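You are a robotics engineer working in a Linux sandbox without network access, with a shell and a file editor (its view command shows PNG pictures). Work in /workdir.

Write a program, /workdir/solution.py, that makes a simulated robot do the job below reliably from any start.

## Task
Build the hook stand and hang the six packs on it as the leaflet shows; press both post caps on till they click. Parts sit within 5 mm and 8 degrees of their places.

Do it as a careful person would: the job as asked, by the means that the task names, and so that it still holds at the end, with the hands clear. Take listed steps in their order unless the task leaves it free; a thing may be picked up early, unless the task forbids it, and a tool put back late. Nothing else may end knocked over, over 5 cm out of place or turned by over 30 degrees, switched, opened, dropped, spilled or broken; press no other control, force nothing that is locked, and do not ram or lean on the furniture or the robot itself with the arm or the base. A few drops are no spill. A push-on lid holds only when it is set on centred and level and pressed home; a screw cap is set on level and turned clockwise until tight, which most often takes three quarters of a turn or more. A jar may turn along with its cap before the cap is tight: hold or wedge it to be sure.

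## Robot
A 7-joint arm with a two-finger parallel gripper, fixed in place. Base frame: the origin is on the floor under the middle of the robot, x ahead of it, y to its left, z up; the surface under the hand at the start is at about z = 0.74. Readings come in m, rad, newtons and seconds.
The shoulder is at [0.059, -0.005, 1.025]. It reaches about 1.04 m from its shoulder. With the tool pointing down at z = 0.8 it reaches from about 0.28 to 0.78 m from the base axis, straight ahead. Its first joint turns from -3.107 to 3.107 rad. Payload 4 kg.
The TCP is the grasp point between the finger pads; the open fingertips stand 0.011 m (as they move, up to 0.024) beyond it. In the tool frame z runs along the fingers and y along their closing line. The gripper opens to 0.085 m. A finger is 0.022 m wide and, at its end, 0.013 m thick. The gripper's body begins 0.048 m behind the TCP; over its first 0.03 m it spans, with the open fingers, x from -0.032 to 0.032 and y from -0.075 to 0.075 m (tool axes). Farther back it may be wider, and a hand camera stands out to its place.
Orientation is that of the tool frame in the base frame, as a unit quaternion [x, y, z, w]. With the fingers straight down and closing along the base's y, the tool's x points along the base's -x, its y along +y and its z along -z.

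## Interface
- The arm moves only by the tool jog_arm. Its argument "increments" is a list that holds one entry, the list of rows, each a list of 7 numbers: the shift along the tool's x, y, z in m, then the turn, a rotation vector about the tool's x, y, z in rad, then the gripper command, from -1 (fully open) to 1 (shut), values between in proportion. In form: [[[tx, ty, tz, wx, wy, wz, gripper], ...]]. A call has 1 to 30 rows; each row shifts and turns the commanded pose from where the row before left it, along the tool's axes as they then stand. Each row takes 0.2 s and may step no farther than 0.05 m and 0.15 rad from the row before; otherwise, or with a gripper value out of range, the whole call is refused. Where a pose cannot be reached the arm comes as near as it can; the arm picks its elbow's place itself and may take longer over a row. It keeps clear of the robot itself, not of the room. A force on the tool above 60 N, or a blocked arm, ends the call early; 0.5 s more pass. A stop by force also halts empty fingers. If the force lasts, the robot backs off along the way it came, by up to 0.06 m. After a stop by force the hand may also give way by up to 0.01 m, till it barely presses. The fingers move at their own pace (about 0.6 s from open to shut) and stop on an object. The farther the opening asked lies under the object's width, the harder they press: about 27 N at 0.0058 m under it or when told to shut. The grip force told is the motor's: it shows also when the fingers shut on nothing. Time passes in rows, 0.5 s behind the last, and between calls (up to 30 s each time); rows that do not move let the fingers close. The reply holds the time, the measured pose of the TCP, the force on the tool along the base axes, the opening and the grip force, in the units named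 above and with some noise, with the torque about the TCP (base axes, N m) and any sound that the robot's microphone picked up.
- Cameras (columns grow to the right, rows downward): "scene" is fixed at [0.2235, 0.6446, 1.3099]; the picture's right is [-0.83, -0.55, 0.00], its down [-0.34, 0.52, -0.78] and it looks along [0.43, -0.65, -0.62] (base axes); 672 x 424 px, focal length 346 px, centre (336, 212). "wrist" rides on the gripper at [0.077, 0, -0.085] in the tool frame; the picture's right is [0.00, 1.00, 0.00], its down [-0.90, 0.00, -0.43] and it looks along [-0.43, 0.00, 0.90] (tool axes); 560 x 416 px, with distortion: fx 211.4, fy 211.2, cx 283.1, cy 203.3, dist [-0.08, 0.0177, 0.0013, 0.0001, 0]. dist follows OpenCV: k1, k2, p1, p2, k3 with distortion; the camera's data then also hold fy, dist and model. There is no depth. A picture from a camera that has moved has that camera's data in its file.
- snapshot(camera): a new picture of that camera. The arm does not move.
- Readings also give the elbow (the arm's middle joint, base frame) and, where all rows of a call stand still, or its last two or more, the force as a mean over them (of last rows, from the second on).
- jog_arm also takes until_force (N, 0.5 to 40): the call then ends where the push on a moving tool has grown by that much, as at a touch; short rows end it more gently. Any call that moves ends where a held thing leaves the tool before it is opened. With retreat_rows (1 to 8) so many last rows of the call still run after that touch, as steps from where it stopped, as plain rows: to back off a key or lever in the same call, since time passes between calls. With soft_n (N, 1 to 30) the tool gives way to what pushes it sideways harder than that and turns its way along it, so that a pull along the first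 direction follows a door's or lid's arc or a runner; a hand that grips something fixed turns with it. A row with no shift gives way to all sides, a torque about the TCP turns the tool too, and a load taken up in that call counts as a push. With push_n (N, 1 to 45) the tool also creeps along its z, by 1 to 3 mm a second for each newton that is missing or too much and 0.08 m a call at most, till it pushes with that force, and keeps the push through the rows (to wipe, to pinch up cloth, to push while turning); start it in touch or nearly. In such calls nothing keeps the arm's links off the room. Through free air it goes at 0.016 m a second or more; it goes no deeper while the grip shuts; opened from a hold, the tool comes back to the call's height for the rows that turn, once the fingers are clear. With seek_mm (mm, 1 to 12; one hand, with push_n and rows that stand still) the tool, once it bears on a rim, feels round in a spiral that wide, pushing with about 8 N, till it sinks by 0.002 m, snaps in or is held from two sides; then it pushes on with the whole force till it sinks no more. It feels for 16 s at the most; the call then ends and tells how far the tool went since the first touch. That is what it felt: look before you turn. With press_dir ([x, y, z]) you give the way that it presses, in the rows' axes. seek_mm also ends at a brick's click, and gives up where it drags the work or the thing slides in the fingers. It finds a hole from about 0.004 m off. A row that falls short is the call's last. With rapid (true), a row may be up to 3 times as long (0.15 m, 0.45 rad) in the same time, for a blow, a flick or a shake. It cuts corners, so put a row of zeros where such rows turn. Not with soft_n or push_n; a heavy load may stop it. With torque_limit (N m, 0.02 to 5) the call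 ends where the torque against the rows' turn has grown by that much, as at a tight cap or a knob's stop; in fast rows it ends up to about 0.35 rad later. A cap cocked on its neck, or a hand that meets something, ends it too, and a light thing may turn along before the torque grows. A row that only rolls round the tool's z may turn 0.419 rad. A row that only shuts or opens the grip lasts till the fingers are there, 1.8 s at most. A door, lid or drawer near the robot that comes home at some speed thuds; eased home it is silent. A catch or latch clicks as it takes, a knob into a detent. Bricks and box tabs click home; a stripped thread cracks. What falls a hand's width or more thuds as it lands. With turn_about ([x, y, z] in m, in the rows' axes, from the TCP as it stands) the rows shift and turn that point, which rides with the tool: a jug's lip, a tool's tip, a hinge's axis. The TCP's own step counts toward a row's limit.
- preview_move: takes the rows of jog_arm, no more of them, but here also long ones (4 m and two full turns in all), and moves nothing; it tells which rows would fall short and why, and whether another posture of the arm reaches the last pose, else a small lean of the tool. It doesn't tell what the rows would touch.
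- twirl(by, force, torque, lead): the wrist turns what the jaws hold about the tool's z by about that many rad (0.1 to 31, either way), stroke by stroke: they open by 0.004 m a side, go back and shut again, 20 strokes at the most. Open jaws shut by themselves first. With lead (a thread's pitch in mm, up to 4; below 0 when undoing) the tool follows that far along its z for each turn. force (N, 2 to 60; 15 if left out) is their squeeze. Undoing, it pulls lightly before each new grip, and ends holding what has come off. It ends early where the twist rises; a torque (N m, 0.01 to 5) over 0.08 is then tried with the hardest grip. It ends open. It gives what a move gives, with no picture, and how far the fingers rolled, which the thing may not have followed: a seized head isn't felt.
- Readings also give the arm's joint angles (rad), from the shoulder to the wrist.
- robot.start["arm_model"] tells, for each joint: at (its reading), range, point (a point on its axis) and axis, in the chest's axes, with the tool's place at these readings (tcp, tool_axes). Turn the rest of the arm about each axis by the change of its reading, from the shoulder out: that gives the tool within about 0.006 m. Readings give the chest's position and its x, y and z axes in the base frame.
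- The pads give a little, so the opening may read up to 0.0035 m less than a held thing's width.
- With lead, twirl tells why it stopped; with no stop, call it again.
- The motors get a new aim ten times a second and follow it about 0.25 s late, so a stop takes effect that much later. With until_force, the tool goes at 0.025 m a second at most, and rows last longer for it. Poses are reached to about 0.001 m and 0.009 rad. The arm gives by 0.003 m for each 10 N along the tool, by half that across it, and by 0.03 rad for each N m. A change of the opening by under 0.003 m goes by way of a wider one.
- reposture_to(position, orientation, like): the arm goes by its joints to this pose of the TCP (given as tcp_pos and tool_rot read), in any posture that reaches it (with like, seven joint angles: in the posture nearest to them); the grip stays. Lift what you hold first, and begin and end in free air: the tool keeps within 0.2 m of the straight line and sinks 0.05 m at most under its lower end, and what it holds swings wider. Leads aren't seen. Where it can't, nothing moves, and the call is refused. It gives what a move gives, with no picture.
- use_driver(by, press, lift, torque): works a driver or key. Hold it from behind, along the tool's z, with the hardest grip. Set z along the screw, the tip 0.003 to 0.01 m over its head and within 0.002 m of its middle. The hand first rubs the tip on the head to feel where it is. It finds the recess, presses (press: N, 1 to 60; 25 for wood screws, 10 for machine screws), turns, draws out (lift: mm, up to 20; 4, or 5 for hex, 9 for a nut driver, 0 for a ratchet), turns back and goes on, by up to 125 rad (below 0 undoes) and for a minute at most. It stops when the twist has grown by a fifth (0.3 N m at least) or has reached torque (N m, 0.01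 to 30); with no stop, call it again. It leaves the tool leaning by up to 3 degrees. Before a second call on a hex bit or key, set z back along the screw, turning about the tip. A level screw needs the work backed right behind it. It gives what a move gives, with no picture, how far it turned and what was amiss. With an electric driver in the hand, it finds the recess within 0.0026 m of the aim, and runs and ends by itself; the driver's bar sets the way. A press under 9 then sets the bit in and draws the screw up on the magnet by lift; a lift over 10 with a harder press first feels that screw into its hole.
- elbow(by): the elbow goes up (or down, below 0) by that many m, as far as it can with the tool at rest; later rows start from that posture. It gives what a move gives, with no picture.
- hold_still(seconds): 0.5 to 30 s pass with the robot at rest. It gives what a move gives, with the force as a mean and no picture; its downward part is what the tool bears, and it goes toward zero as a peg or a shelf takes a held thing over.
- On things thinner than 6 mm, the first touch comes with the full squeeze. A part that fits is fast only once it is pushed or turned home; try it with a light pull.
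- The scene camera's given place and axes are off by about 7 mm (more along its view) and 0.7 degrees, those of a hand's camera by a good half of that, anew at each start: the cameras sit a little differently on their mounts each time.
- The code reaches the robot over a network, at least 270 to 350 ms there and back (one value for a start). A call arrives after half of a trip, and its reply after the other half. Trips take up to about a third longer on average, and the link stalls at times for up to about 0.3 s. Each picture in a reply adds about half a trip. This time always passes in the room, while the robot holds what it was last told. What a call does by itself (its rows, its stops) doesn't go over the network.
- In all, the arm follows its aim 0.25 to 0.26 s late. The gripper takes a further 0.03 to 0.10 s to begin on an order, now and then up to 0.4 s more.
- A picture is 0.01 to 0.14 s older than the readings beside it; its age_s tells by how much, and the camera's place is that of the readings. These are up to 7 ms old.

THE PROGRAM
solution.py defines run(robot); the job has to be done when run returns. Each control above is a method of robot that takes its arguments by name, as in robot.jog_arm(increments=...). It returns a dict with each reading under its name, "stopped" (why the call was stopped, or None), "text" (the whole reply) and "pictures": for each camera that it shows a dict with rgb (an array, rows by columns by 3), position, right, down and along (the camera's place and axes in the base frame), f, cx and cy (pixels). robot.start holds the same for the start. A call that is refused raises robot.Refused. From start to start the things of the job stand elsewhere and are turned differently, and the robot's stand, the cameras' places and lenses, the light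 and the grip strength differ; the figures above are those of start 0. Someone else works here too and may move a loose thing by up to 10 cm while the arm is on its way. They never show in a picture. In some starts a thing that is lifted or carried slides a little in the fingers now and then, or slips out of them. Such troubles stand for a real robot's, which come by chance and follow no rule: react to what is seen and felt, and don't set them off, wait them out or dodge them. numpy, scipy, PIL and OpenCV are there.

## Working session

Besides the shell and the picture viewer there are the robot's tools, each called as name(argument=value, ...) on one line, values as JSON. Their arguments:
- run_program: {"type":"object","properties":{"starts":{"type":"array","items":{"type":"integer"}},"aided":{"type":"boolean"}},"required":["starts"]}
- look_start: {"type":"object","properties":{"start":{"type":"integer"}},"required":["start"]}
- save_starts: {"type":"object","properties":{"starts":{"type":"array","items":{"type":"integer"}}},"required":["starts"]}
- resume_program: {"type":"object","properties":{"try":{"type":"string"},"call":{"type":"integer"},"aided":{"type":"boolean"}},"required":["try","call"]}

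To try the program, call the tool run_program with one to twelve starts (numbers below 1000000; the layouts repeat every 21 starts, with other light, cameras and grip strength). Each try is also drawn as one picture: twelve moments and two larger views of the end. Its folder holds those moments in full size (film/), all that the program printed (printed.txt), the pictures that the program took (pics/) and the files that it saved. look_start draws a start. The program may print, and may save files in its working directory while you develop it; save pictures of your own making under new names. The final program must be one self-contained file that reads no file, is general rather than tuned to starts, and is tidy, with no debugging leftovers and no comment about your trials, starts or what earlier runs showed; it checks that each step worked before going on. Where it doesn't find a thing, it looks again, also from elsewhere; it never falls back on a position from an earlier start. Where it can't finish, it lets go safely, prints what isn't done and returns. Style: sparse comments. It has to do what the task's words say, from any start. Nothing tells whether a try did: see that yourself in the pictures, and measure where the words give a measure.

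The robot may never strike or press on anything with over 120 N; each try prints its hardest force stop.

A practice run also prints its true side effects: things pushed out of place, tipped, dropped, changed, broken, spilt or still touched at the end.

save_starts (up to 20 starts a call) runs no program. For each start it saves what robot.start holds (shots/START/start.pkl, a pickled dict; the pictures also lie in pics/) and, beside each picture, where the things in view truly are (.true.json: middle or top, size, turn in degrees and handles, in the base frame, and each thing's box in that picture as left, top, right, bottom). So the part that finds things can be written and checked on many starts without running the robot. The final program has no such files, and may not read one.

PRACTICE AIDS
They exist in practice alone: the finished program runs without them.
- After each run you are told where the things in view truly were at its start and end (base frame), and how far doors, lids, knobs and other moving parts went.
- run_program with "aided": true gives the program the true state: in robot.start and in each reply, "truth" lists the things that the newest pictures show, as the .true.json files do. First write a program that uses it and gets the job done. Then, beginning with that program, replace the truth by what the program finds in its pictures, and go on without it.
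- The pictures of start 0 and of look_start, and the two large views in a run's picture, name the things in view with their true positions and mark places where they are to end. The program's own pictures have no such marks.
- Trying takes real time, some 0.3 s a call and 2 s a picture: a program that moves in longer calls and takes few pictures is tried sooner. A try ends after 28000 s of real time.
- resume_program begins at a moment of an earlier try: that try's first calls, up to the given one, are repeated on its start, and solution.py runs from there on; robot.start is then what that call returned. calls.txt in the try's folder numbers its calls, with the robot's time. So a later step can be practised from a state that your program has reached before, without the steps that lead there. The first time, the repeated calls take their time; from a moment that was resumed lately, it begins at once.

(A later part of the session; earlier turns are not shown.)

```bash
cd /workdir; cat src/a_geom.py src/b_models.py
```

```text
"""Builds the hook stand and hangs the six packs on it as the leaflet shows."""
import functools
import itertools

import cv2
import numpy as np
from scipy import ndimage
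from scipy.sparse import csgraph
from scipy.spatial import ConvexHull
from scipy.spatial.transform import Rotation

MM = 1e-3
DEG = np.pi / 180
X, Y, Z = np.eye(3)
TABLE = 0.74


# ---------------------------------------------------------------- poses

def unit(v):
    v = np.asarray(v, float)
    return v / np.maximum(np.linalg.norm(v, axis=-1, keepdims=True), 1e-12)


def pose(p=(0, 0, 0), R=np.eye(3)):
    p, R = np.asarray(p, float), np.asarray(R, float)
    T = np.zeros(np.broadcast_shapes(p.shape[:-1], R.shape[:-2]) + (4, 4))
    T[..., :3, :3], T[..., :3, 3], T[..., 3, 3] = R, p, 1
    return T


def turn(vector):
    return Rotation.from_rotvec(vector).as_matrix()


def rot(axis, angle):
    return pose(R=turn(np.multiply.outer(angle, axis)))


def at(x=0.0, y=0.0, z=0.0):
    """A shift given in millimetres."""
    return pose(np.array([x, y, z]) * MM)


def inv(T):
    R = np.swapaxes(T[..., :3, :3], -1, -2)
    return pose(-(R @ T[..., :3, 3:])[..., 0], R)


def apply(T, points):
    points = np.asarray(points, float)
    if points.ndim == 1:
        return T[..., :3, :3] @ points + T[..., :3, 3]
    return points @ np.swapaxes(T[..., :3, :3], -1, -2) + T[..., None, :3, 3]


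def shifted(T, d):
    return pose(d) @ T


def lifted(T, mm):
    return shifted(T, Z * mm * MM)


def twist(T):
    return np.r_[T[:3, 3], Rotation.from_matrix(T[:3, :3]).as_rotvec()]


def untwist(x):
    return pose(x[..., :3], turn(x[..., 3:]))


def apart(A, B):
    x = twist(inv(A) @ B)
    return np.linalg.norm(x[:3]), np.linalg.norm(x[3:])


def heading(v):
    return np.arctan2(v[..., 1], v[..., 0])


def wrap(angle):
    return (angle + np.pi) % (2 * np.pi) - np.pi


def axes_from(z, x):
    z = unit(z)
    x = unit(x - z * (z @ x))
    return np.array([x, np.cross(z, x), z]).T


def between(A, B, n):
    """The n poses that lead evenly from A to B."""
    s = np.arange(1, n + 1)[:, None] / n
    x = twist(inv(A) @ B)
    return A @ untwist(s * x)


# ---------------------------------------------------------------- shapes (given in millimetres)

class Solid:
    """A convex piece: its faces as half-spaces, and its edges with the faces that meet there."""

    def __init__(self, corners):
        self.corners = np.asarray(corners, float).reshape(-1, 3) * MM
        hull = ConvexHull(self.corners)
        eq = hull.equations
        same = (eq[:, :3] @ eq[:, :3].T > 1 - 1e-7).argmax(1)
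        self.planes = eq[np.unique(same)]
        self.triangles, self.normals = self.corners[hull.simplices], eq[:, :3]
        self.edges = [(*self.corners[np.delete(hull.simplices[i], k)], eq[i, :3], eq[j, :3])
                      for i, row in enumerate(hull.neighbors) for k, j in enumerate(row) if same[i] < same[j]]
        self.outline = np.concatenate([np.linspace(a, b, 2 + int(np.linalg.norm(b - a) / 0.04)) for a, b, _, _ in self.edges])


def box(x, y, z):
    span = [v if isinstance(v, tuple) else (-v, v) for v in (x, y, z)]
    return Solid(list(itertools.product(*span)))


def rod(points, radii, sides=20):
    """A round piece with the given radii at the given points of its axis."""
    points = np.array(points, float)
    angle = np.arange(sides) * 2 * np.pi / sides
    ring = np.c_[np.cos(angle), np.sin(angle)] @ axes_from(points[-1] - points[0], X)[:, :2].T * 1.005
    return Solid(points[:, None] + ring * np.reshape(radii, (-1, 1, 1)))


def upright(x, y, heights, radii):
    return rod([(x, y, z) for z in heights], radii)


def slab(half, outline, x=0):
    return Solid([(x + s * half, y, z) for s in (-1, 1) for y, z in outline])


class Shape:
    """A set of solids with points along their edges and over their faces.

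    Marks are printed edges: (point, point, face normal, way out of the part's colour).
    """

    def __init__(self, solids, marks=(), step=2.5, patch=6.0, paint=None):
        self.solids = solids
        self.planes = np.concatenate([s.planes for s in solids])
        self.first = np.cumsum([0] + [len(s.planes) for s in solids[:-1]])
        self.corners = np.concatenate([s.corners for s in solids])
        self.centre = (self.corners.min(0) + self.corners.max(0)) / 2
        self.radius = np.linalg.norm(self.corners - self.centre, axis=1).max()
        if step:
            self._sample_edges(marks, step * MM)
        if patch:
            self._sample_faces(patch * MM, paint)

    def depth(self, points):
        return np.maximum.reduceat(points @ self.planes[:, :3].T + self.planes[:, 3], self.first, axis=1)

    def _sample_edges(self, marks, step):
        rows = []
        lines = [(k, *e) for k, s in enumerate(self.solids) for e in s.edges]
        for k, a, b, n, m in lines + [(-1, np.array(a) * MM, np.array(b) * MM, n, m) for a, b, n, m in marks]:
            count = max(1, round(np.linalg.norm(b - a) / step))
            rows += [np.r_[a + (b - a) * (i + 0.5) / count, unit(b - a), n, m, k] for i in range(count)]
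        rows = np.array(rows)
        depth = self.depth(rows[:, :3])
        depth[np.arange(len(rows)), rows[:, 12].astype(int)] = 1
        rows = rows[(depth.min(1) > 0.1 * MM) | (rows[:, 12] < 0)]
        self.edge, self.along, self.side_a, self.side_b = np.split(rows[:, :12], 4, axis=1)
        self.mark = rows[:, 12] < 0
        self.sharp = (self.side_a * self.side_b).sum(1) < 0.8

    def _sample_faces(self, patch, paint):
        rows = []
        for k, s in enumerate(self.solids):
            area = np.linalg.norm(np.cross(*np.swapaxes(s.triangles[:, 1:] - s.triangles[:, :1], 0, 1)), axis=1) / 2
            count = max(4, round(area.sum() / patch ** 2))
            i = np.arange(count) + 0.5
            face = np.searchsorted(np.cumsum(area), i / count * area.sum())
            u, v = np.sqrt(i * 0.7548777 % 1)[:, None], (i * 0.5698403 % 1)[:, None]
            a, b, c = np.swapaxes(s.triangles[face], 0, 1)
            p = a * (1 - u) + u * (b * (1 - v) + c * v)
            depth = self.depth(p)
            depth[:, k] = 1
            rows.append(np.c_[p, s.normals[face] * area.sum() / count][depth.min(1) > 0.1 * MM])
        self.skin, self.skin_area = np.split(np.concatenate(rows), 2, axis=1)
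        self.tint = paint(self.skin / MM, unit(self.skin_area)) if paint else np.ones(len(self.skin))

    def blocks(self, eye, points, grow=0.0, short=1.5 * MM):
        """Which of the sight lines from eye to the points pass through the shape."""
        ray = points - eye
        rate = ray @ self.planes[:, :3].T
        rate[np.abs(rate) < 1e-12] = 1e-12
        t = -(self.planes[:, :3] @ eye + self.planes[:, 3] - grow) / rate
        enter = np.maximum.reduceat(np.where(rate < 0, t, 0), self.first, axis=1)
        leave = np.minimum.reduceat(np.where(rate > 0, t, np.inf), self.first, axis=1)
        return ((enter < leave) & (enter < 1 - short / np.linalg.norm(ray, axis=1)[:, None])).any(1)


def ring_marks(centre, radius, normal, sides=16):
    R = axes_from(normal, X)
    angle = np.arange(2 * sides + 1) * np.pi / sides
    way = np.c_[np.cos(angle), np.sin(angle)] @ R[:, :2].T
    points = np.array(centre) + way * radius / np.cos(np.pi / sides)
    return [(points[i], points[i + 2], normal, -way[i + 1]) for i in range(0, 2 * sides, 2)]


POST_X, POST_Y, PLATE, SOCKET_TOP = 128, 40, 6, 46
POST_LENGTH, SHOULDER = 194, 150
NOTCH_FLOOR, CLIP_DEPTH = 24, 22
HOLE_Z, HOLE_RADIUS, ROD_RADIUS = 83, 7, 2.5
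ROD = np.array([[0, -6.4, 8], [0, -88.4, 8], [0, -100.5, 15]])

BASE = Shape([box(150, 75, (0, PLATE))] + [upright(s * POST_X, POST_Y, (PLATE, SOCKET_TOP), 15) for s in (-1, 1)],
             step=5, patch=0)
STRIP = Shape([box(135, (-69, -47), (PLATE - 0.1, PLATE))], step=5, patch=8)
POST = Shape([upright(0, 0, (0, SHOULDER), 8), upright(0, 0, (SHOULDER, POST_LENGTH - 5, POST_LENGTH), (5, 5, 3))], step=4)
BAR = Shape([box(117, 3, (0, NOTCH_FLOOR))] + [upright(s * POST_X, 0, (0, 30), 11.5) for s in (-1, 1)]
            + [Solid([(x, y, z) for y in (-3, 3) for x, z in
                      ((a, NOTCH_FLOOR), (b, NOTCH_FLOOR), (a + 2, 29), (b - 2, 29))])
               for a, b in ((-119, -91), (-69, -51), (-29, -11), (11, 29), (51, 69), (91, 119))], step=4)
CAP = Shape([upright(0, 0, (0, 16, 20), (11, 11, 7))], patch=4)
HOOK = Shape([slab(9.5, [(s * 6.4, 0), (s * 5.6, 0), (s * 3.4, 4), (s * 3.4, CLIP_DEPTH), (s * 6.4, CLIP_DEPTH)])
              for s in (-1, 1)]
             + [box(9.5, 6.4, (CLIP_DEPTH, 25)), box(9.5, 3, (25, 41)),
                rod(ROD[:2], ROD_RADIUS), rod(ROD[1:], ROD_RADIUS)], step=2, patch=4)
PACK = Shape([box(25, 10, (0, 66)), box(25, 1, (66, 98))],
             [m for s in (-1, 1) for m in ring_marks((0, s, HOLE_Z), HOLE_RADIUS, s * Y)
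              + [((-24, s * 10, z), (24, s * 10, z), s * Y, way) for z, way in ((18, Z), (46, -Z))]],
             paint=lambda p, n: 1.0 - (np.abs(n[:, 1]) > 0.9) * ((p[:, 2] < 66) | (np.hypot(p[:, 0], p[:, 2] - HOLE_Z) < HOLE_RADIUS)))
PRINT = Shape([box(25, 10, (0, 66))], step=0, patch=9, paint=lambda p, n: 0.8 * (np.abs(n[:, 1]) > 0.9))
SIGN = Shape([box(95, 2, (47, 97))] + [box((x - w, x + w), d, z) for x in (-40, 40)
                                       for w, d, z in ((10, 6.4, (0, 25)), (6, 3, (25, 47)))], step=0)
SIGN_FACE = Shape([box(95, 2, (47, 97))], [((-94, 2 * s, z), (94, 2 * s, z), s * Y, way) for s in (-1, 1) for z, way in ((83, Z), (97, -Z))],
                  step=4, patch=8, paint=lambda p, n: 1.0 - (np.abs(n[:, 1]) > 0.9) * (p[:, 2] > 83))
PLATE_FACE = Shape([box(150, (-45, 75), (0, PLATE))], step=0, patch=14)


def bulk(*solids):
    return Shape(solids, step=0, patch=0)


TRAY_FACE = Shape([box(160, 115, (0, 8))], step=8, patch=25)
TRAY = bulk(box(160, 115, (0, 8)), box((127, 133), 106, (8, 48)), *[box((x - 2, x + 2), 110, (8, 12)) for x in (-41, -68, -111, -139)])
RACK = bulk(box((-95, 145), (165, 275), (0, 12)), *[box((x - 4, x + 4), (163, 277), (8, 64)) for x in range(-75, 126, 50)])
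SHELVES = bulk(box((-75, 160), (310, 800), (0, 450)), box((-175, -75), (335, 800), (0, 300)), box((230, 450), (345, 800), (0, 300)))
NEXT_BENCH = bulk(box((-220, 700), (-1500, -830), (0, 70)))
BOARD_FACE = Shape([box(160, 100, (0, 8))], step=8, patch=25)
HOLDERS = [at(x, -62, 8) for x in (40, 120)]
BOARD = bulk(box(160, 100, (0, 8)), box(62, (2, 8), (8, 34)), *[upright(x, 70, (8, 34), 5) for x in (-128, 128)],
             *[upright(x, -62, (8, 34), 13) for x in (40, 120)])


def on_sheet(y, up, **options):
    return Shape([Solid([(0.45 * s + d, v, 0.893 * s) for v in y for s in up for d in (0, 0.5)])], **options)


PANEL = on_sheet((-168, -32), (13, 83), step=5, patch=10)
MARGIN = on_sheet((-25, 40), (5, 90), step=0, patch=14)
LEAFLET = bulk(Solid([(x, y, z) for y in (-213, 213) for x, z in ((-4, 0), (128, 270), (195, 0))]))
GROUND = bulk(box(3000, 3000, (-100, 0)))


def finger_tip(opening):
    """How far the fingertips stand beyond the TCP, in mm, at an opening in mm."""
    return np.sqrt(57.5 ** 2 - (opening / 2 - 5.7) ** 2) - 33


def link(half, a, b, r):
    angle = np.arange(8) * np.pi / 4
    return slab(half, [(y + r * np.cos(t), z + r * np.sin(t)) for y, z in (a, b) for t in angle])


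MOUNT = pose(np.array([77, 0, -84.6]) * MM, axes_from([-0.4303, 0, 0.9027], Y))


def hand_solids(opening):
    a, tip = opening / 2, finger_tip(opening)
    finger = [slab(11, [(a, tip), (a + 8, tip), (a + 13, tip - 5), (a + 13, tip - 38), (a, tip - 38)]),
              slab(14, [(a + 2, tip - 36), (a + 14, tip - 30), (a + 32, tip - 49), (a + 28, tip - 57), (a + 2, tip - 50)]),
              link(19.5, (13.2, -77.5), (a + 7.5, tip - 45), 7.5),
              link(14, (62, -89.5), (68, -39), 6.5), link(11, (30.6, -83.5), (62, -89.5), 7)]
    camera = Solid(apply(MOUNT, box(18, 22, (-28, -1)).corners) / MM)
    return (finger + [Solid(s.corners * [1, -1, 1] / MM) for s in finger]
            + [box(30, 38, (-100, -56)), rod([(0, 0, -85), (0, 0, -150)], (38, 44), 12), camera,
               box((35, 80), 22, (-135, -108)), box((40, 82), 46, (-190, -135)), box((-58, -35), 20, (-135, -95))])
```

```bash
cd /workdir; cat src/c_vision.py src/c_x_find.py
```

```text
# ---------------------------------------------------------------- pictures

def soft(x, edge, width):
    return np.clip((x - edge) / width + 0.5, 0, 1)


# For each colour: a plain contrast that falls at its border, and how surely a pixel has it.
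CONTRAST = {
    'blue': lambda r, g, b: b - r,
    'green': lambda r, g, b: g - (r + r + b) / 3,
    'orange': lambda r, g, b: r - g,
    'red': lambda r, g, b: r - g,
    'yellow': lambda r, g, b: (g - b) * 0.8,
    'dark': lambda r, g, b: -(r + g) / 2,
    'wood': lambda r, g, b: (r - b) - 0.25 * r,
}
MATCH = {
    'blue': lambda r, g, b: soft((b - r) / (b + 15), 0.27, 0.2) * soft((b - g) / (b + 15), 0.15, 0.15),
    'green': lambda r, g, b: soft((g - np.maximum(r, b)) / (g + 15), 0.15, 0.16),
    'orange': lambda r, g, b: soft((r - g) / (r + 15), 0.3, 0.12) * soft((g - b) / (r + 15), 0.12, 0.08)
    * soft((r - g) / (np.abs(r - b) + 4), 0.5, 0.08),
    'blue print': lambda r, g, b: soft((b - r) / (b + 15), 0.12, 0.12),
    'green print': lambda r, g, b: soft((g - r) / (g + 15), 0.04, 0.08) * soft((g - b) / (g + 15), 0.05, 0.06),
    'orange print': lambda r, g, b: soft((r - g) / (r + 15), 0.16, 0.1) * soft((r - g) / (np.abs(r - b) + 4), 0.5, 0.08),
    'red': lambda r, g, b: soft((r - g) / (r + 15), 0.42, 0.2) * (1 - soft((g - b) / (r + 15), 0.14, 0.08)),
    'yellow': lambda r, g, b: soft((g - b) / (g + 15), 0.5, 0.12) * soft(g / (r + 1), 0.75, 0.08) * soft(r / (g + 1), 0.8, 0.1),
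    'dark': lambda r, g, b: (1 - soft(r, 95, 40)) * (1 - soft(np.abs(r - b) + np.abs(r - g), 42, 20)),
    'slate': lambda r, g, b: (1 - soft(r, 140, 40)) * (1 - soft(np.abs(r - b) + np.abs(r - g), 18, 14)),
    'wood': lambda r, g, b: soft((r - b) / (r + 10), 0.3, 0.12) * (1 - soft(np.abs((r - g) / (r + 10) - 0.21), 0.15, 0.06)),
    'paper': lambda r, g, b: soft(b / (r + 1), 0.89, 0.05) * soft(g, 95, 40),
}
VIVID = ('blue', 'green', 'orange', 'red', 'yellow')
HANDS = {}
RANDOM = np.random.default_rng(0)


def hand_shape(opening):
    key = int(round(opening))
    if key not in HANDS:
        HANDS[key] = Shape(hand_solids(key), step=0, patch=0)
    return HANDS[key]


class Lens:
    """What is learnt about the hand camera: how it really sits, its colour gains and what the fingers hide."""

    def __init__(self):
        self.fix, self.gain, self.hidden = np.eye(4), np.ones(3, np.float32), {}


class Picture:
    def __init__(self, data, lens, opening=85.0):
        self.raw, self.lens, self.opening = np.ascontiguousarray(data['rgb'], np.uint8), lens, opening
        self.given = pose(data['position'], axes_from(data['along'], np.array(data['right'])))
        self.focal = np.array([data['f'], data.get('fy', data['f'])])
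        self.middle = np.array([data['cx'], data['cy']])
        self.dist = np.array(data.get('dist', np.zeros(5)), float)

    @property
    def T(self):
        return self.given @ self.lens.fix

    @property
    def tool(self):
        return self.given @ inv(MOUNT)

    def channels(self, blur):
        return cv2.split(cv2.GaussianBlur(self.raw * self.lens.gain, (0, 0), blur))

    @functools.lru_cache(24)
    def contrast(self, colour):
        rgb = self.raw * self.lens.gain
        return CONTRAST[colour](*cv2.split(rgb)) if colour else rgb

    @functools.lru_cache(30)
    def matches(self):
        rgb = self.channels(0.6)
        return {colour: np.uint8(255 * match(*rgb)) for colour, match in MATCH.items()}

    def match(self, *colours):
        return np.maximum.reduce([self.matches()[colour] for colour in colours]) / np.float32(255)

    def chrome(self):
        """Bare metal mirrors the ceiling, so it shows as narrow streaks that are bluer than the bench."""
        r, g, b = self.channels(0.7)
        blue = (b + 8) / (0.6 * r + 0.4 * g + 8)
        width = int(np.clip(self.focal[0] * 0.011 / (self.T[2, 3] - TABLE), 4, 20)) * 2 + 1
        around, dim = (cv2.morphologyEx(v, cv2.MORPH_OPEN, np.ones((width, width), np.uint8)) for v in (blue, g))
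        on_bench = soft(blue - around, 0.03 + 0.3 * np.maximum(0.86 - around, 0), 0.04) * soft(blue, 0.72, 0.1)
        return np.maximum(on_bench * soft(g, 95, 30), soft(g / (dim + 10), 1.45, 0.3) * soft(blue, 0.92, 0.06) * soft(g, 85, 30))

    def evidence(self, colour):
        """From 1 where a pixel has the colour to -1 where it has not; 0 where something may stand in front."""
        match = self.chrome() if colour == 'chrome' else self.match(colour)
        own = colour.split()[0]
        if own != colour:
            width = int(np.clip(self.focal[0] * 0.012 / (self.T[2, 3] - TABLE - 0.03), 3, 30)) * 2 + 1
            match = np.maximum(cv2.morphologyEx(match, cv2.MORPH_CLOSE, np.ones((width, width), np.uint8)), 0.4 * self.match('paper'))
        front = self.match(*[c for c in VIVID + ('dark',) * (own in ('wood', 'paper')) if c != own])
        front = cv2.dilate(front, np.ones((3, 3))) * (1 - match * (colour in VIVID))
        return (2 * match - 1) * self.clear * (1 - front)

    def pixels(self, points):
        T = self.T
        return self.project(*np.moveaxis((points - T[:3, 3]) @ T[:3, :3], -1, 0))

    def project(self, x, y, z):
        scale = 1 / np.maximum(z, 1e-3)
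        x, y = x * scale, y * scale
        rr = np.minimum(x * x + y * y, 9)
        k1, k2, p1, p2, k3, fx, fy, cx, cy = np.r_[self.dist, self.focal, self.middle].tolist()
        gain = 1 + rr * (k1 + rr * (k2 + rr * k3)) + 2 * (p1 * y + p2 * x)
        uv = np.stack([(x * gain + p2 * rr) * fx + cx, (y * gain + p1 * rr) * fy + cy], -1)
        uv[rr >= 9] = -1e4
        return uv

    def rays(self, uv):
        flat = cv2.undistortPointsIter((np.reshape(uv, (-1, 1, 2)) - self.middle) / self.focal, np.eye(3), self.dist,
                                       None, None, (3, 20, 1e-8))[:, 0]
        return unit(np.c_[flat, np.ones(len(flat))])

    @staticmethod
    def sample(image, uv, outside=0.0):
        flat = uv.reshape(-1, 2).astype(np.float32)
        grid = np.resize(flat, (-(-len(flat) // 1024), 1024, 2))
        out = cv2.remap(image, grid, None, cv2.INTER_LINEAR, borderValue=(outside,) * 3)
        return out.reshape((-1,) + image.shape[2:])[:len(flat)].reshape(uv.shape[:-1] + image.shape[2:])

    @property
    def clear(self):
        """1 where the hand does not hide the room."""
        key = round(self.opening / 2) * 2
        if key not in self.lens.hidden:
            h, w = self.raw.shape[:2]
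            uv = np.mgrid[:h // 4, :w // 4][::-1].reshape(2, -1).T * 4 + 1.5
            eye = MOUNT @ self.lens.fix
            free = ~bulk(*hand_shape(key).solids[:12]).blocks(eye[:3, 3], apply(eye, self.rays(uv)), 2.5 * MM)
            self.lens.hidden[key] = cv2.resize(free.reshape(h // 4, w // 4).astype(np.float32), (w, h))
        return self.lens.hidden[key]

    def in_frame(self, uv, border=3):
        h, w = self.raw.shape[:2]
        return (uv[..., 0] > border) & (uv[..., 0] < w - 1 - border) & (uv[..., 1] > border) & (uv[..., 1] < h - 1 - border)

    def hides(self, points, others=()):
        eye = self.T[:3, 3]
        hidden = self.sample(self.clear, self.pixels(points)) < 0.999 if len(points) else np.zeros(0, bool)
        if hidden.any():
            back = inv(self.tool)
            hidden[hidden] = hand_shape(self.opening).blocks(apply(back, eye + 0.01 * self.T[:3, 2]), apply(back, points[hidden]), 1 * MM, 0)
        rays = unit(points - eye)
        for shape, T in others:
            to = apply(T, shape.centre) - eye
            near = to @ to - (rays @ to) ** 2 < (shape.radius + 2 * MM) ** 2
            if near.any():
                back = inv(T)
                hidden[near] |= shape.blocks(apply(back, eye), apply(back, points[near]), 1 * MM, 3 * MM)
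        return hidden


# ---------------------------------------------------------------- fitting shapes to pictures

def edge_profiles(shape, colour, T, pic, steps, others):
    """The shape's visible edge points, how each shifts across its edge in the picture as it moves, and
    how strong an edge the picture has at the given pixel offsets from it."""
    colour = colour if colour in CONTRAST else None
    eye = apply(inv(T), pic.T[:3, 3])
    sight = shape.edge - eye
    front_a, front_b = (shape.side_a * sight).sum(1) < 0, (shape.side_b * sight).sum(1) < 0
    rim = (front_a != front_b) & ~shape.mark
    crease = front_a & front_b & shape.sharp & ~shape.mark & (colour is None)
    keep = np.nonzero(rim | crease | shape.mark & ((shape.side_a * unit(sight)).sum(1) < -0.2))[0]
    keep = keep[pic.in_frame(pic.pixels(apply(T, shape.edge[keep])))]
    across = np.cross(unit(sight[keep]), shape.along[keep])
    wide = np.linalg.norm(across, axis=1) > 0.25
    keep, across = keep[wide], unit(across[wide])
    out = np.where(shape.mark[keep, None], shape.side_b[keep], shape.side_a[keep] + shape.side_b[keep])
    across *= np.sign((across * out).sum(1))[:, None]
    local = shape.edge[keep]
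    seen = ~shape.blocks(eye, local, -0.1 * MM) & ~pic.hides(apply(T, local), others)
    if colour:
        seen &= shape.mark[keep] | ~shape.blocks(eye, local + across * 1.5 * MM, short=-1)
    points, keep, across = apply(T, local[seen]), keep[seen], across[seen] @ T[:3, :3].T
    if not len(points):
        return points, points, np.zeros((0, len(steps)), np.float32)
    uv = pic.pixels(points)
    slope = np.stack([pic.pixels(points + d * 1e-5) - uv for d in np.eye(3)], -1) / 1e-5
    tangent = unit(np.einsum('nij,nj->ni', slope, shape.along[keep] @ T[:3, :3].T))
    normal = tangent[:, ::-1] * [1, -1]
    normal *= np.sign(np.einsum('ni,nij,nj->n', normal, slope, across))[:, None]
    spots = uv[:, None] + steps[:, None] * normal[:, None]
    profile = sum(pic.sample(pic.contrast(colour), spots + side * tangent[:, None]) for side in (-1, 0, 1)) / 3
    rise = ndimage.gaussian_filter1d(profile, 1.2, axis=1, order=1, mode='nearest') * 2
    response = np.maximum(-rise, 0) if colour else np.sqrt((rise ** 2).mean(2))
    return points, np.einsum('ni,nij->nj', normal, slope), response * pic.in_frame(spots, 2)


def pixel_steps(span):
    return np.arange(-np.ceil(span) - 2, np.ceil(span) + 2.1, 0.5, dtype=np.float32)


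def edge_matches(shape, colour, T, pic, span, others=()):
    """Like edge_profiles, but gives the offset and the firmness of the best edge within span pixels."""
    steps = pixel_steps(span)
    points, slope, response = edge_profiles(shape, colour, T, pic, steps, others)
    before, here, after, steps = response[:, :-2], response[:, 1:-1], response[:, 2:], steps[1:-1]
    peak = (here >= before) & (here > after) & (np.abs(steps) <= span)
    merit = (peak * here) ** (1.0 if colour in CONTRAST else 0.5) * np.exp(-(steps / span) ** 2)
    i, k = np.arange(len(points)), merit.argmax(1)
    a, b, c = before[i, k], here[i, k], after[i, k]
    offset = steps[k] + 0.25 * np.clip((a - c) / np.minimum(a - 2 * b + c, -1e-6), -1, 1)
    return points, slope, offset, soft(b, 4, 5) * (merit[i, k] > 0)


def motion_rows(points, slope, T):
    g, p = slope @ T[:3, :3], apply(inv(T), points)
    return np.c_[g, np.cross(p, g)]


def robust_step(J, offset, weight, span, stiffness, pull, stops=None):
    """The motion that best explains the offsets; stops are rows and gaps that may not fall below zero."""
    x, scale, pressed = np.zeros(J.shape[1]), span, False
    rows, gaps = stops or (np.zeros((0, len(x))), np.zeros(0))
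    for _ in range(5):
        w = weight / (1 + ((offset - J @ x) / scale) ** 2) ** 2
        pressed = pressed | (gaps + rows @ x < -0.3 * MM)
        firm = rows.T * pressed * 3e8 / max(pressed.sum(), 1)
        x = np.linalg.solve((J.T * w) @ J + firm @ rows + np.diag(stiffness), (J.T * w) @ offset - firm @ gaps + pull)
        scale = max(scale * 0.7, 0.7)
    return x


def best_overlay(J, response, steps, sigma, stops):
    """The motion, of about sigma at most, that lays the edge points best on the picture's edges."""
    merit = (response / (response + 5)).astype(np.float32)
    first = np.arange(len(J))[:, None] * len(steps)
    J, rows, gaps = (J * sigma * 2).astype(np.float32), stops[0] * sigma, stops[1][:, None]
    found = []
    for _ in range(3):
        mean, spread = np.zeros(6), np.eye(6)
        for blur in np.geomspace(steps[-1] / 3, 0.5, 9):
            eased = cv2.GaussianBlur(cv2.dilate(merit, np.ones((1, 2 * int(blur) + 1))), (0, 1), 1.5 * blur)
            x = RANDOM.multivariate_normal(mean, spread, 200, method='cholesky').T
            k = np.clip(J @ x.astype(np.float32) + len(steps) / 2, 0, len(steps) - 1).astype(np.intp)
            score = eased.take(first + k).mean(0) - 0.004 * (x ** 2).sum(0) - 25 * np.maximum(-gaps - rows @ x, 0).max(0, initial=0)
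            best = x[:, np.argsort(-score)[:20]]
            mean, spread = best.mean(1), 0.85 * np.cov(best) + 0.2 * spread
        found.append((score.max(), mean * sigma))
    return max(found, key=lambda f: f[0])[1]


def fit(looks, T, pics, loose, frame=None, others=(), ground=None, reach=0):
    """Refines the pose T by the edges in the pictures; gives it and the share of its edges that were found.

    loose says in mm and degrees, along the axes of frame, how far the pose may well be off. With reach, a search
    over that many pixels comes first. ground gives the points of a pose that may not sink and their room below.
    """
    T, frame = (untwist(twist(A)) for A in (T, T if frame is None else frame))
    start, count = T, 0
    rel, sigma = inv(T) @ frame, np.array(loose) * np.repeat([MM, DEG], 3)
    for k, span in enumerate([reach] * bool(reach) + [3, 2, 2]):
        F, wide = T @ rel, reach and k == 0
        found = [edge_profiles(shape, colour, T, pic, pixel_steps(span), others) if wide else
                 edge_matches(shape, colour, T, pic, span, others) for shape, colour in looks for pic in pics]
        if sum(len(f[0]) for f in found) < 8:
            return start, 0.0
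        points, slope, *seen = (np.concatenate(f) for f in zip(*found))
        feet, gaps = ground(T) if ground else (np.zeros((0, 3)), np.zeros(0))
        J, stops = motion_rows(points, slope, F), (motion_rows(feet, np.tile(Z, (len(feet), 1)), F), gaps)
        if wide:
            some = slice(None, None, len(J) // 500 + 1)
            x = best_overlay(J[some], seen[0][some], pixel_steps(span), sigma, stops)
        else:
            x = robust_step(J, *seen, span * 0.6, 6 / sigma ** 2, 6 / sigma ** 2 * twist(inv(F) @ frame), stops)
        T, count = F @ untwist(x) @ inv(rel), max(count, len(J))
    slack = np.maximum(1, 0.6 * MM * np.linalg.norm(slope, axis=1))
    return T, float(seen[1] @ np.exp(-((seen[0] - J @ x) / slack) ** 2)) / count


def calibrate(lens, things, pics):
    """Finds how the hand camera sits, from things that lie flat on the table, seen from many sides."""
    poses = [T for _, T in things]
    for span in (8, 6, 4, 3, 2, 2, 2):
        blocks, offsets, weights = [], [], []
        for k, (looks, _) in enumerate(things):
            for (shape, colour), pic in itertools.product(looks, pics):
< truncated lines 288-303 >
...0):
    """Sets the camera's colour gains so that the bench at the points comes out in its usual beige.

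    floor is the share of the points that may show the darker floor instead.
    """
    rgb = []
    for pic in pics:
        uv = pic.pixels(points)
        seen = pic.in_frame(uv) & (pic.sample(pic.clear, uv) > 0.99)
        rgb.append(pic.sample(cv2.blur(pic.raw.astype(np.float32), (3, 3)), uv)[seen])
    rgb = np.concatenate(rgb) + 1
    hue = np.log(rgb[:, [0, 2]] / rgb[:, [1]])
    plain = (np.abs(hue - [0.1, -0.1]) < 0.25).all(1) & (rgb.max(1) < 250) & (rgb.min(1) > 55)
    if plain.sum() < 50:
        return
    plain &= rgb[:, 1] >= np.quantile(rgb[plain, 1], floor)
    rgb, hue = rgb[plain], hue[plain]
    counts, reds, blues = np.histogram2d(*hue.T, 50, ((-0.15, 0.35), (-0.35, 0.15)))
    counts = ndimage.gaussian_filter(counts, 1.5) * np.exp(-((blues[:-1] + 0.17) / 0.17) ** 2)
    i, j = np.unravel_index(counts.argmax(), counts.shape)
    bench = np.linalg.norm(hue - [reds[i] + 0.005, blues[j] + 0.005], axis=1) < 0.035
    lens.gain = (np.array([190, 180, 160]) / np.median(rgb[bench], 0)).astype(np.float32)
    Picture.contrast.cache_clear()
    Picture.matches.cache_clear()


# ---------------------------------------------------------------- finding things

def tilted(axis, *degrees):
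    return [rot(axis, d * DEG) for d in degrees]


class Kind:
    """A sort of thing: its body, its outlines and coloured areas, and the ways in which it may rest."""

    def __init__(self, name, body, edges, areas=None, rests=(np.eye(4),), twins=(), turns=24, flat=False, spots=None):
        self.name, self.body, self.edges, self.rests, self.flat = name, body, edges, rests, flat
        self.twins = np.array([np.eye(4), *twins])
        self.some_twins = self.twins[::len(self.twins) // 8 or 1]
        self.areas = []
        for shape, colour in areas or edges:
            shown = np.nonzero(shape.tint > 0)[0]
            some = shown[::len(shown) // 130 + 1]
            self.areas.append((shape.skin[some], shape.skin_area[some] * shape.tint[some, None] * len(shown) / len(some), colour))
        self.resting = self._resting(rests, turns)
        arms = np.linalg.norm(np.cross((body.corners - body.centre)[:, None], np.eye(3)), axis=2).max(0)
        size = np.ptp(body.corners, axis=0)
        self.length = np.eye(3)[size.argmax()] * (size.max() > 1.8 * np.median(size))
        self.loose = (8, 8, 0.1, 0.02, 0.02, 3) if flat else (4, 4, 4, *np.clip(6 * MM / arms / DEG, 2, 12))
        self.spots = self.areas[0][0][::len(self.areas[0][0]) // 20 + 1] if spots is None else np.array(spots) * MM

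    def aligned(self, T, like):
        """Of the poses that look the same as T, the one nearest to like."""
        if len(self.twins) > 2:
            return pose(T[:3, 3], axes_from(T[:3, 2], like[:3, 0]))
        return min((T @ twin for twin in self.twins), key=lambda A: apart(A, like)[1])

    def off(self, T, goal):
        """How far the middle of the thing at T is from the goal, and how far it is turned."""
        middle = pose(self.body.centre)
        return apart(self.aligned(T, goal) @ middle, goal @ middle)

    def overlaps(self, A, B):
        return np.mean(self.body.depth(apply(inv(B) @ A, shape_cloud(self.body).points.reshape(-1, 3))).min(1) < 2 * MM) > 0.25

    def _resting(self, rests, turns):
        poses, ways = [], []
        for (way, rest), lift in itertools.product(enumerate(rests), (0,) if self.flat else (0, 8 * MM)):
            alike = sum(abs((rest @ twin @ inv(rest))[2, 2] - 1) < 1e-6 for twin in self.twins)
            for k in range(-(-turns // alike)):
                T = rot(Z, k * 2 * np.pi / turns) @ rest @ pose(-self.body.centre)
                T[2, 3] += lift - apply(T, self.body.corners)[:, 2].min()
                poses.append(T), ways.append(way)
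        return np.array(poses), np.array(ways)


HALF_TURN = [rot(Z, np.pi)]
ROUND = tilted(Z, *range(15, 360, 15))
KINDS = {kind.name: kind for kind in [
    Kind('base', BASE, [(BASE, 'dark'), (STRIP, 'yellow')], [(STRIP, 'yellow'), (PLATE_FACE, 'slate')], turns=48, flat=True),
    Kind('tray', TRAY, [(TRAY_FACE, 'wood')], twins=HALF_TURN, flat=True),
    Kind('board', BOARD, [(BOARD_FACE, 'wood')], twins=HALF_TURN, flat=True),
    Kind('leaflet', LEAFLET, [(PANEL, 'dark')], [(PANEL, 'dark'), (MARGIN, 'paper')], flat=True),
    Kind('post', POST, [(POST, 'chrome')], rests=tilted(X, 0, 90), twins=ROUND, turns=48,
         spots=[(0, 0, z) for z in range(5, 190, 12)]),
    Kind('bar', BAR, [(BAR, 'dark')], rests=tilted(X, 0, 90, 180), twins=HALF_TURN, turns=72,
         spots=[(x, 0, z) for x in np.linspace(-128, 128, 11) for z in (8, 20)]),
    Kind('cap', CAP, [(CAP, 'red')], rests=tilted(X, 0, 90, 180), twins=ROUND, turns=8),
    Kind('hook', HOOK, [(HOOK, 'chrome')], rests=[rot(X, 0.06)] + tilted(Y, 90, -90), turns=48,
         spots=[ROD[0] + s * (ROD[1] - ROD[0]) for s in np.linspace(0.1, 1, 11)] + [(ROD[1] + ROD[2]) / 2]
         + [(x, 0, z) for x in (-5, 5) for z in (22, 36)]),
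    Kind('sign', SIGN, [(SIGN_FACE, 'yellow')], None, tilted(X, 0, 90), HALF_TURN, 36),
    *[Kind(colour, PACK, [(PACK, colour)], [(PACK, colour), (PRINT, colour + ' print')],
           tilted(X, 0, 25, 50, 85) + tilted(Y, 90), HALF_TURN, 16)
      for colour in ('blue', 'orange', 'green')]]}


class Judge:
    """Marks poses of a kind by how well its colours fill its outline in the pictures; about 1 at best."""

    def __init__(self, kind, pics, others, floors=()):
        self.kind, self.pics, self.others, self.floors = kind, pics, others, floors
        self.images = {}

    def image(self, pic, colour):
        if (pic, colour) not in self.images:
            self.images[pic, colour] = pic.evidence(colour) * blank_out(pic, self.others)
        return self.images[pic, colour]

    def cover(self, poses, pics):
        score, whole, centre = np.zeros(len(poses)), 0.0, self.kind.body.centre
        for (points, areas, colour), pic in itertools.product(self.kind.areas, pics):
            rel = inv(pic.T) @ poses
            eye = inv(rel)[:, :3, 3] - centre
            shown = np.maximum(eye @ areas.T - (areas * (points - centre)).sum(1), 0) / (eye ** 2).sum(1, keepdims=True)
            uv = pic.project(*np.swapaxes(rel[:, :3].astype(np.float32) @ np.c_[points, np.ones(len(points))].T.astype(np.float32), 0, 1))
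            score += (shown * pic.sample(self.image(pic, colour), uv)).sum(1)
            whole += shown[0] @ (0.05 + pic.sample(np.abs(self.image(pic, colour)), uv[0]))
        return score / whole

    def polish(self, T, pics, spread=1.0):
        """Jiggles the pose T towards the best cover."""
        body, loose = self.kind.body, not self.kind.flat
        shift, spin = max(6 * MM, 0.09 * body.radius), np.clip(0.012 / body.radius, 0.08, 0.22)
        sigma = np.array([shift, shift, 5 * MM * loose, spin * loose, spin * loose, spin]) * spread
        T = T @ pose(body.centre)
        for _ in range(7):
            x = RANDOM.normal(size=(80, 6)) * sigma
            x[0] = 0
            poses = pose(T[:3, 3] + x[:, :3], turn(x[:, 3:]) @ T[:3, :3]) @ pose(-body.centre)
            sunk = np.maximum(TABLE - 1 * MM - (poses[:, 2, :3] @ body.corners.T).min(1) - poses[:, 2, 3], 0)
            poses[:, 2, 3] += sunk
            x[:, 2] += sunk
            best = x[np.argsort(-self.cover(poses, pics))[:8]]
            step = best.mean(0)
            T = pose(T[:3, 3] + step[:3], turn(step[3:]) @ T[:3, :3])
            sigma = (0.35 * sigma + 0.5 * np.sqrt(best.var(0) + 0.5 * step ** 2)) * (sigma > 0)
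        return T @ pose(-body.centre)

    def ground(self, T):
        """The low corners of the thing at T, and how far they are above what lies under them."""
        points = apply(T, self.kind.body.corners)
        gaps = points[:, 2] - TABLE
        for shape, F in self.floors:
            gaps = np.minimum(gaps, (np.abs(apply(inv(F), points)) - shape.solids[0].corners.max(0)).max(1))
        return points[gaps < 15 * MM], gaps[gaps < 15 * MM]

    def fit(self, T, pics, reach=0, loose=None, pivot=None):
        kind = self.kind
        frame = T @ pose(kind.body.centre if pivot is None else pivot)
        return fit(kind.edges, T, pics, loose or kind.loose, frame, self.others, None if kind.flat else self.ground, reach)

    def mark(self, T, share, pics):
        """From 0 to 1. A standing post mirrors the bench, so its colour tells nothing; few things lie upside down."""
        if not share or self.kind.name == 'post' and T[2, 2] > 0.9:
            return 0.7 * share
        return share * soft(self.cover(T[None], pics)[0], 0.2, 1.1) * (0.85 if T[2, 2] < -0.7 else 1)

    def trim(self, T, pics, **options):
        """The pose that the edges give near T, and its mark."""
        found = [self.fit(T, pics, reach, **options) for reach in (0, 10)]
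        return max(((T, self.mark(T, share, pics)) for T, share in found), key=lambda f: f[1])

    def near(self, point, yaw=np.eye(4), ways=3):
        """The best pose of a thing that rests about point in whatever way, and its mark."""
        pics = facing(self.pics, point * [1, 1, 0] + Z * (TABLE + 0.02), 5)
        if not pics:
            return pose(point), 0.0
        poses, rests = self.kind.resting
        shifts = np.r_[[0 * X], rot(Z, np.arange(6) * np.pi / 3)[:, :3, 0], 2 * rot(Z, np.arange(6) * np.pi / 3 + 0.5)[:, :3, 0]]
        shifts = shifts[:max(1, 2000 // len(poses))] * 0.16 * self.kind.body.radius
        poses = pose((shifts + [*point[:2], TABLE])[:, None]) @ yaw @ poses
        poses, rests = poses.reshape(-1, 4, 4), np.tile(rests, len(shifts))
        cover = self.cover(poses, pics)
        if cover.max() < -0.25:
            return poses[0], 0.0
        order = np.argsort(-cover)
        firsts = order[np.sort(np.unique(rests[order], return_index=True)[1])[:ways]]
        poses = np.array([self.polish(T, pics) for T in poses[firsts[cover[firsts] >= cover.max() - 0.25]]])
        cover = self.cover(poses, pics)
        found = max((self.trim(T, pics) for T in poses[cover >= cover.max() - 0.12]), key=lambda f: f[1])
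        slides = found[0] @ pose(np.outer([0, *range(-30, 31, 5)], self.kind.length) * MM)
        k = self.cover(slides, pics).argmax()
        return max(found, self.trim(slides[k], pics), key=lambda f: f[1]) if k else found

    def spots(self, area, count):
        """Places in the area where the kind's colour shows, the likeliest first."""
        kind = self.kind
        images = [self.image(pic, kind.areas[0][2]) for pic in self.pics]
        levels, rim = {}, int(kind.body.radius / area.cell) + 2
        best = np.full(area.size, -np.inf, np.float32)
        for T in kind.resting[0]:
            total = np.zeros(area.size, np.float32)
            for x, y, z in apply(T, kind.spots):
                h, i, j = np.abs(HEIGHTS - z).argmin(), rim + round(x / area.cell), rim + round(y / area.cell)
                if h not in levels:
                    levels[h] = np.pad(cv2.GaussianBlur(area.level(HEIGHTS[h], self.pics, images), (0, 0), 0.7), rim,
                                       constant_values=-0.5)
                total += levels[h][i:i + area.size[0], j:j + area.size[1]]
            np.maximum(best, total / len(kind.spots), out=best)
        best = cv2.GaussianBlur(best, (0, 0), 0.06 * kind.body.radius / area.cell) if kind.areas[0][2] != 'chrome' else best
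        reach = int(np.clip(kind.body.radius * 0.4, 0.01, 0.03) / area.cell)
        peaks = np.argwhere((best == ndimage.maximum_filter(best, 2 * reach + 1)) & (best > -0.65))
        return [area.point(i, j) for i, j in peaks[np.argsort(-best[tuple(peaks.T)])[:count]]]

    def search(self, area, tries, count=1):
        """Things of the kind in the area as (pose, mark), the surest first; it ends at count sure ones."""
        found, kept = [], []
        for point in self.spots(area, tries):
            found.append(self.near(point, pose(R=area.F[:3, :3])))
            kept = []
            for T, mark in sorted(found, key=lambda f: -f[1]):
                if area.holds(apply(T, self.kind.body.centre)) and not any(self.kind.overlaps(T, other) for other, _ in kept):
                    kept.append((T, mark))
            if sum(mark > 0.45 for _, mark in kept) >= count:
                break
        return kept


def blank_out(pic, things):
    """0 where the things (shape, pose) show in the picture, 1 elsewhere."""
    mask = np.ones(pic.raw.shape[:2], np.float32)
    for shape, T in things:
        for solid in shape.solids:
            uv = pic.pixels(apply(T, solid.outline))
            uv = uv[np.abs(uv).max(1) < 2000]
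            if len(uv) > 2:
                outline = cv2.convexHull(uv.round().astype(np.int32))
                cv2.fillConvexPoly(mask, outline, 0)
                cv2.polylines(mask, [outline], True, 0, 2)
    return mask


class Area:
    """A rectangle of the bench, x by y in the frame F, as a grid of cells."""

    def __init__(self, F, x, y, cell=3 * MM):
        self.F, self.cell, (self.corner, self.far) = F, cell, np.array([x, y]).T
        self.size = tuple(int(np.ceil((b - a) / cell / 8)) * 8 for a, b in (x, y))

    def holds(self, point):
        p = apply(inv(self.F), point)[:2]
        return bool(((p > self.corner) & (p < self.far)).all())

    def point(self, i, j, height=0.0):
        x, y, z = np.broadcast_arrays(self.corner[0] + i * self.cell, self.corner[1] + j * self.cell, height)
        p = np.stack([x, y, z], -1)
        return p @ self.F[:3, :3].T + [*self.F[:2, 3], TABLE]

    def points(self, every):
        return self.point(*np.mgrid[:self.size[0]:every, :self.size[1]:every].reshape(2, -1))

    def level(self, height, pics, images):
        """The mean of what the images show at that height over each cell; near pictures count more."""
        total, weight = 0.0, 0.5
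        coarse = self.point(*np.mgrid[-4.5:self.size[0] + 4:8, -4.5:self.size[1] + 4:8], height)
        for pic, image in zip(pics, images):
            near = 1 / np.linalg.norm(coarse - pic.T[:3, 3], axis=2, keepdims=True)
            maps = cv2.resize(np.dstack([pic.pixels(coarse), near]).astype(np.float32), None, fx=8, fy=8)[8:-8, 8:-8]
            uv = np.ascontiguousarray(maps[..., :2])
            total = total + maps[..., 2] * cv2.remap(image, uv, None, cv2.INTER_LINEAR)
            weight = weight + maps[..., 2] * cv2.remap(pic.clear, uv, None, cv2.INTER_LINEAR)
        return total / weight


HEIGHTS = np.array([4, 9, 14, 20, 27, 36, 47, 60, 75, 92, 120, 160, 210]) * MM


def facing(pics, point, count):
    """The nearest few pictures that show the point."""
    around = point + 0.03 * np.array([0 * X, X, -X, Y, -Y, Z, 2 * Z])
    worth = [pic.sample(pic.clear, pic.pixels(around)).mean() ** 2 / np.linalg.norm(pic.T[:3, 3] - point) for pic in pics]
    return [pics[k] for k in np.argsort(worth)[::-1][:count] if worth[k] > 0.3]
```

```bash
cd /workdir; sed -n 284,306p src/c_vision.py; cat src/d_kin.py src/e_world.py
```

```text
    for span in (8, 6, 4, 3, 2, 2, 2):
        blocks, offsets, weights = [], [], []
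        for k, (looks, _) in enumerate(things):
            for (shape, colour), pic in itertools.product(looks, pics):
                points, slope, offset, firmness = edge_matches(shape, colour, poses[k], pic, span)
                J = np.zeros((len(points), 6 + 6 * len(things)))
                J[:, :6] = -motion_rows(points, slope, pic.T)
                J[:, 6 + 6 * k:12 + 6 * k] = motion_rows(points, slope, poses[k])
                blocks.append(J), offsets.append(offset), weights.append(firmness)
        stiff = 6 / np.r_[[3 * MM] * 3, [0.4 * DEG] * 3, [1, 1, 0.5 * MM, 0.1 * DEG, 0.1 * DEG, 1] * len(things)] ** 2
        error = np.concatenate([twist(inv(lens.fix))] + [
            twist(inv(T) @ pose([*T[:2, 3], TABLE]) @ rot(Z, heading(T[:3, 0]))) for T in poses])
        x = robust_step(*map(np.concatenate, (blocks, offsets, weights)), span * 0.6, stiff, stiff * error)
        lens.fix = lens.fix @ untwist(x[:6])
        poses = [T @ untwist(d) for T, d in zip(poses, x[6:].reshape(-1, 6))]
    lens.hidden.clear()
    return poses


def balance(lens, pics, points, floor=0.0):
    """Sets the camera's colour gains so that the bench at the points comes out in its usual beige.

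    floor is the share of the points that may show the darker floor instead.

# ---------------------------------------------------------------- kinematics

def euler(R, way):
    """Turns about z, y and z that make up R; way is the sign of the middle one."""
    return np.c_[heading(R[:, :, 2] * np.reshape(way, (-1, 1))), way * np.arccos(np.clip(R[:, 2, 2], -1, 1)),
                 np.arctan2(R[:, 2, 1] * way, -R[:, 2, 0] * way)]


class Kinematics:
    def __init__(self, start):
        m = start['arm_model']
        chest = pose(start['chest position'], np.array(start['chest axes']).T)
        self.lo, self.hi = np.array(m['range']).T
        self.lo, self.hi = self.lo + 0.06, self.hi - 0.06
        tool = chest @ pose(m['tcp'], Rotation.from_matrix(np.array(m['tool_axes']).T).as_matrix())
        self._set(apply(chest, m['point']), unit(np.array(m['axis']) @ chest[:3, :3].T), tool)
        tool, points, axes = self.forward(-np.array([m['at']]))
        self._set(points[0], axes[0], tool[0])
        height = self.points[:, 2]
        self.upper, self.fore, self.hand = height[3] - height[1], height[5] - height[3], tool[0, 2, 3] - height[5]
        self.shoulder = np.r_[self.points[0, :2], height[1]]

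    def _set(self, points, axes, tool):
        self.points, self.axes, self.tool = points, axes, tool
        self.skew = np.array([np.cross(np.eye(3), a) for a in axes])

    def forward(self, q):
        R, t = np.tile(np.eye(3), (len(q), 1, 1)), np.zeros((len(q), 3))
        points, axes = [], []
        for K, p, a, angle in zip(self.skew, self.points, self.axes, q.T[:, :, None, None]):
            points.append(R @ p + t)
            axes.append(R @ a)
            R = R @ (np.eye(3) + np.sin(angle) * K + (1 - np.cos(angle)) * (K @ K))
            t = points[-1] - R @ p
        return pose(t, R) @ self.tool, np.stack(points, 1), np.stack(axes, 1)

    def guesses(self, T):
        """Angles of an arm without offsets, for several swings of the elbow and both ways of the wrist."""
        w = T[:, :3, 3] - self.hand * T[:, :3, 2] - self.shoulder
        far = np.linalg.norm(w, axis=1)
        bend = np.arccos(np.clip((far ** 2 - self.upper ** 2 - self.fore ** 2) / (2 * self.upper * self.fore), -0.9, 0.99))
        lift = np.arccos(w[:, 2] / far) - np.arctan2(self.fore * np.sin(bend), self.upper + self.fore * np.cos(bend))
        found = []
        for swing in (0, 0.25, -0.25, 0.5, -0.5, 0.9, -0.9):
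            upper = turn(unit(w) * swing) @ (rot(Z, heading(w)) @ rot(Y, lift))[:, :3, :3]
            wrist = np.swapaxes(upper @ rot(Y, bend)[:, :3, :3], 1, 2) @ T[:, :3, :3] @ self.tool[:3, :3].T
            shoulder = euler(upper, np.where(np.cos(heading(upper[:, :, 2]) - heading(w)) < -0.5, -1, 1))
            found += [np.c_[shoulder, bend, euler(wrist, way)] for way in (1, -1)]
        return np.stack(found, 1) * np.sign(self.axes[:, 1] + self.axes[:, 2]), far < self.upper + self.fore

    def postures(self, T, near, tries=3):
        """The best few sets of angles for each pose, with their costs; inf where a pose is not reached."""
        q, within = self.guesses(T)
        beyond = np.maximum(np.maximum(self.lo - q, q - self.hi), 0).sum(-1)
        q = np.clip(q, self.lo, self.hi)
        order = np.argsort(self.cost(q, near) + 20 * beyond, axis=1)[:, :tries]
        q = np.take_along_axis(q, order[:, :, None], 1)
        use = within[:, None] & (np.take_along_axis(beyond, order, 1) < 0.2)
        cost = np.full(use.shape, np.inf)
        if use.any():
            q[use], reached = self.solve(T[np.nonzero(use)[0]], q[use], 5, relax=False)
            cost[use] = np.where(reached, self.cost(q[use], near), np.inf)
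        return q, cost

    def cost(self, q, near):
        return self.strain(q) + 0.15 * np.abs(q - near).max(-1)

    def solve(self, T, q, rounds=16, relax=True):
        """Angles near q for the poses T, and whether each pose is reached."""
        mid, half = (self.hi + self.lo) / 2, (self.hi - self.lo) / 2
        for k in range(rounds + 1):
            now, points, axes = self.forward(q)
            spin = Rotation.from_matrix(T[:, :3, :3] @ np.swapaxes(now[:, :3, :3], 1, 2)).as_rotvec()
            error = np.c_[T[:, :3, 3] - now[:, :3, 3], 0.3 * spin]
            if k == rounds:
                return q, np.linalg.norm(error, axis=1) < 1 * MM
            J = np.concatenate([np.cross(axes, now[:, None, :3, 3] - points), 0.3 * axes], 2)
            u = (q - mid) / half
            free = J * (1.02 - np.abs(u) ** 8)[:, :, None]
            back = free @ np.linalg.inv(np.swapaxes(J, 1, 2) @ free + 1e-4 * np.eye(6))
            ease = (-0.25 * u ** 9 - 0.05 * q * (np.arange(7) == 2)) * (relax and k < rounds - 5)
            step = ease + (back @ (error - (ease[:, None] @ J)[:, 0])[:, :, None])[:, :, 0]
            q = np.clip(q + step / np.maximum(1, np.abs(step).max(1, keepdims=True) / 0.35), self.lo, self.hi)

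    def strain(self, q):
        """A cost that grows near the joints' ends, the stretched elbow and the straight wrist."""
        room = np.minimum(q - self.lo, self.hi - q)
        return (np.exp(-room / 0.15).sum(-1) + 1.5 * np.exp(-(q[..., 5] / 0.3) ** 2) + 0.3 * np.abs(q[..., 2])
                + 0.6 * (q[..., 5] < 0))


# ---------------------------------------------------------------- keeping clear

class Cloud:
    """Points over a moving body, in small bunches so that far ones are ruled out at once."""

    def __init__(self, points, size=32):
        bunches = [points]
        while len(bunches[0]) > size:
            order = [b[np.argsort(b[:, np.ptp(b, axis=0).argmax()])] for b in bunches]
            bunches = [half for b in order for half in np.array_split(b, 2)]
        self.points = np.array([b[np.arange(len(bunches[0])) % len(b)] for b in bunches])
        self.centres = self.points.mean(1)
        self.radii = np.linalg.norm(self.points - self.centres[:, None], axis=2).max(1)


CLOUDS = {}


def hand_cloud(opening):
    key = int(round(opening))
    if key not in CLOUDS:
        solids = hand_shape(key).solids
        pads = Shape([solids[0], solids[5]], step=3.5, patch=4.5)
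        rest = Shape(solids[1:3] + solids[6:8] + solids[10:], step=0, patch=7)
        CLOUDS[key] = Cloud(np.r_[pads.edge, pads.skin, rest.skin, rest.corners])
    return CLOUDS[key]


def shape_cloud(shape):
    if shape not in CLOUDS:
        dense = Shape(shape.solids, step=0, patch=5)
        CLOUDS[shape] = Cloud(np.r_[dense.skin, dense.corners])
    return CLOUDS[shape]


def gap(cloud, poses, things, enough=20 * MM):
    """How far the cloud stays from the things (shape, pose) at each of its poses, up to enough."""
    least = np.full(len(poses), enough)
    centres = apply(poses, cloud.centres)
    for shape, T in things:
        near = np.linalg.norm(centres - apply(T, shape.centre), axis=2) - cloud.radii - shape.radius < enough
        i, k = np.nonzero(near)
        if len(i):
            back = inv(T)
            close = shape.depth(apply(back, centres[i, k])).min(1) - cloud.radii[k] < least[i]
            i, k = i[close], k[close]
            for s in range(0, len(i), 400):
                local = apply(back @ poses[i[s:s + 400]], cloud.points[k[s:s + 400]])
                np.minimum.at(least, i[s:s + 400], shape.depth(local.reshape(-1, 3)).reshape(len(local), -1).min(1))
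    return least


def arm_gap(joints, things):
    """How far the arm's links stay from the things; joints holds points on its axes."""
    s = np.linspace(0, 1, 7)[:, None]
    points = np.concatenate([joints[:, None, a] * (1 - s) + joints[:, None, b] * s for a, b in ((2, 3), (3, 5), (5, 6))], 1)
    least = np.full(len(points), np.inf)
    for shape, T in things:
        if (np.linalg.norm(points - apply(T, shape.centre), axis=2) < shape.radius + 0.08).any():
            depth = shape.depth(apply(inv(T), points.reshape(-1, 3))).reshape(len(points), -1)
            least = np.minimum(least, depth.min(1) - 0.05)
    return least
```

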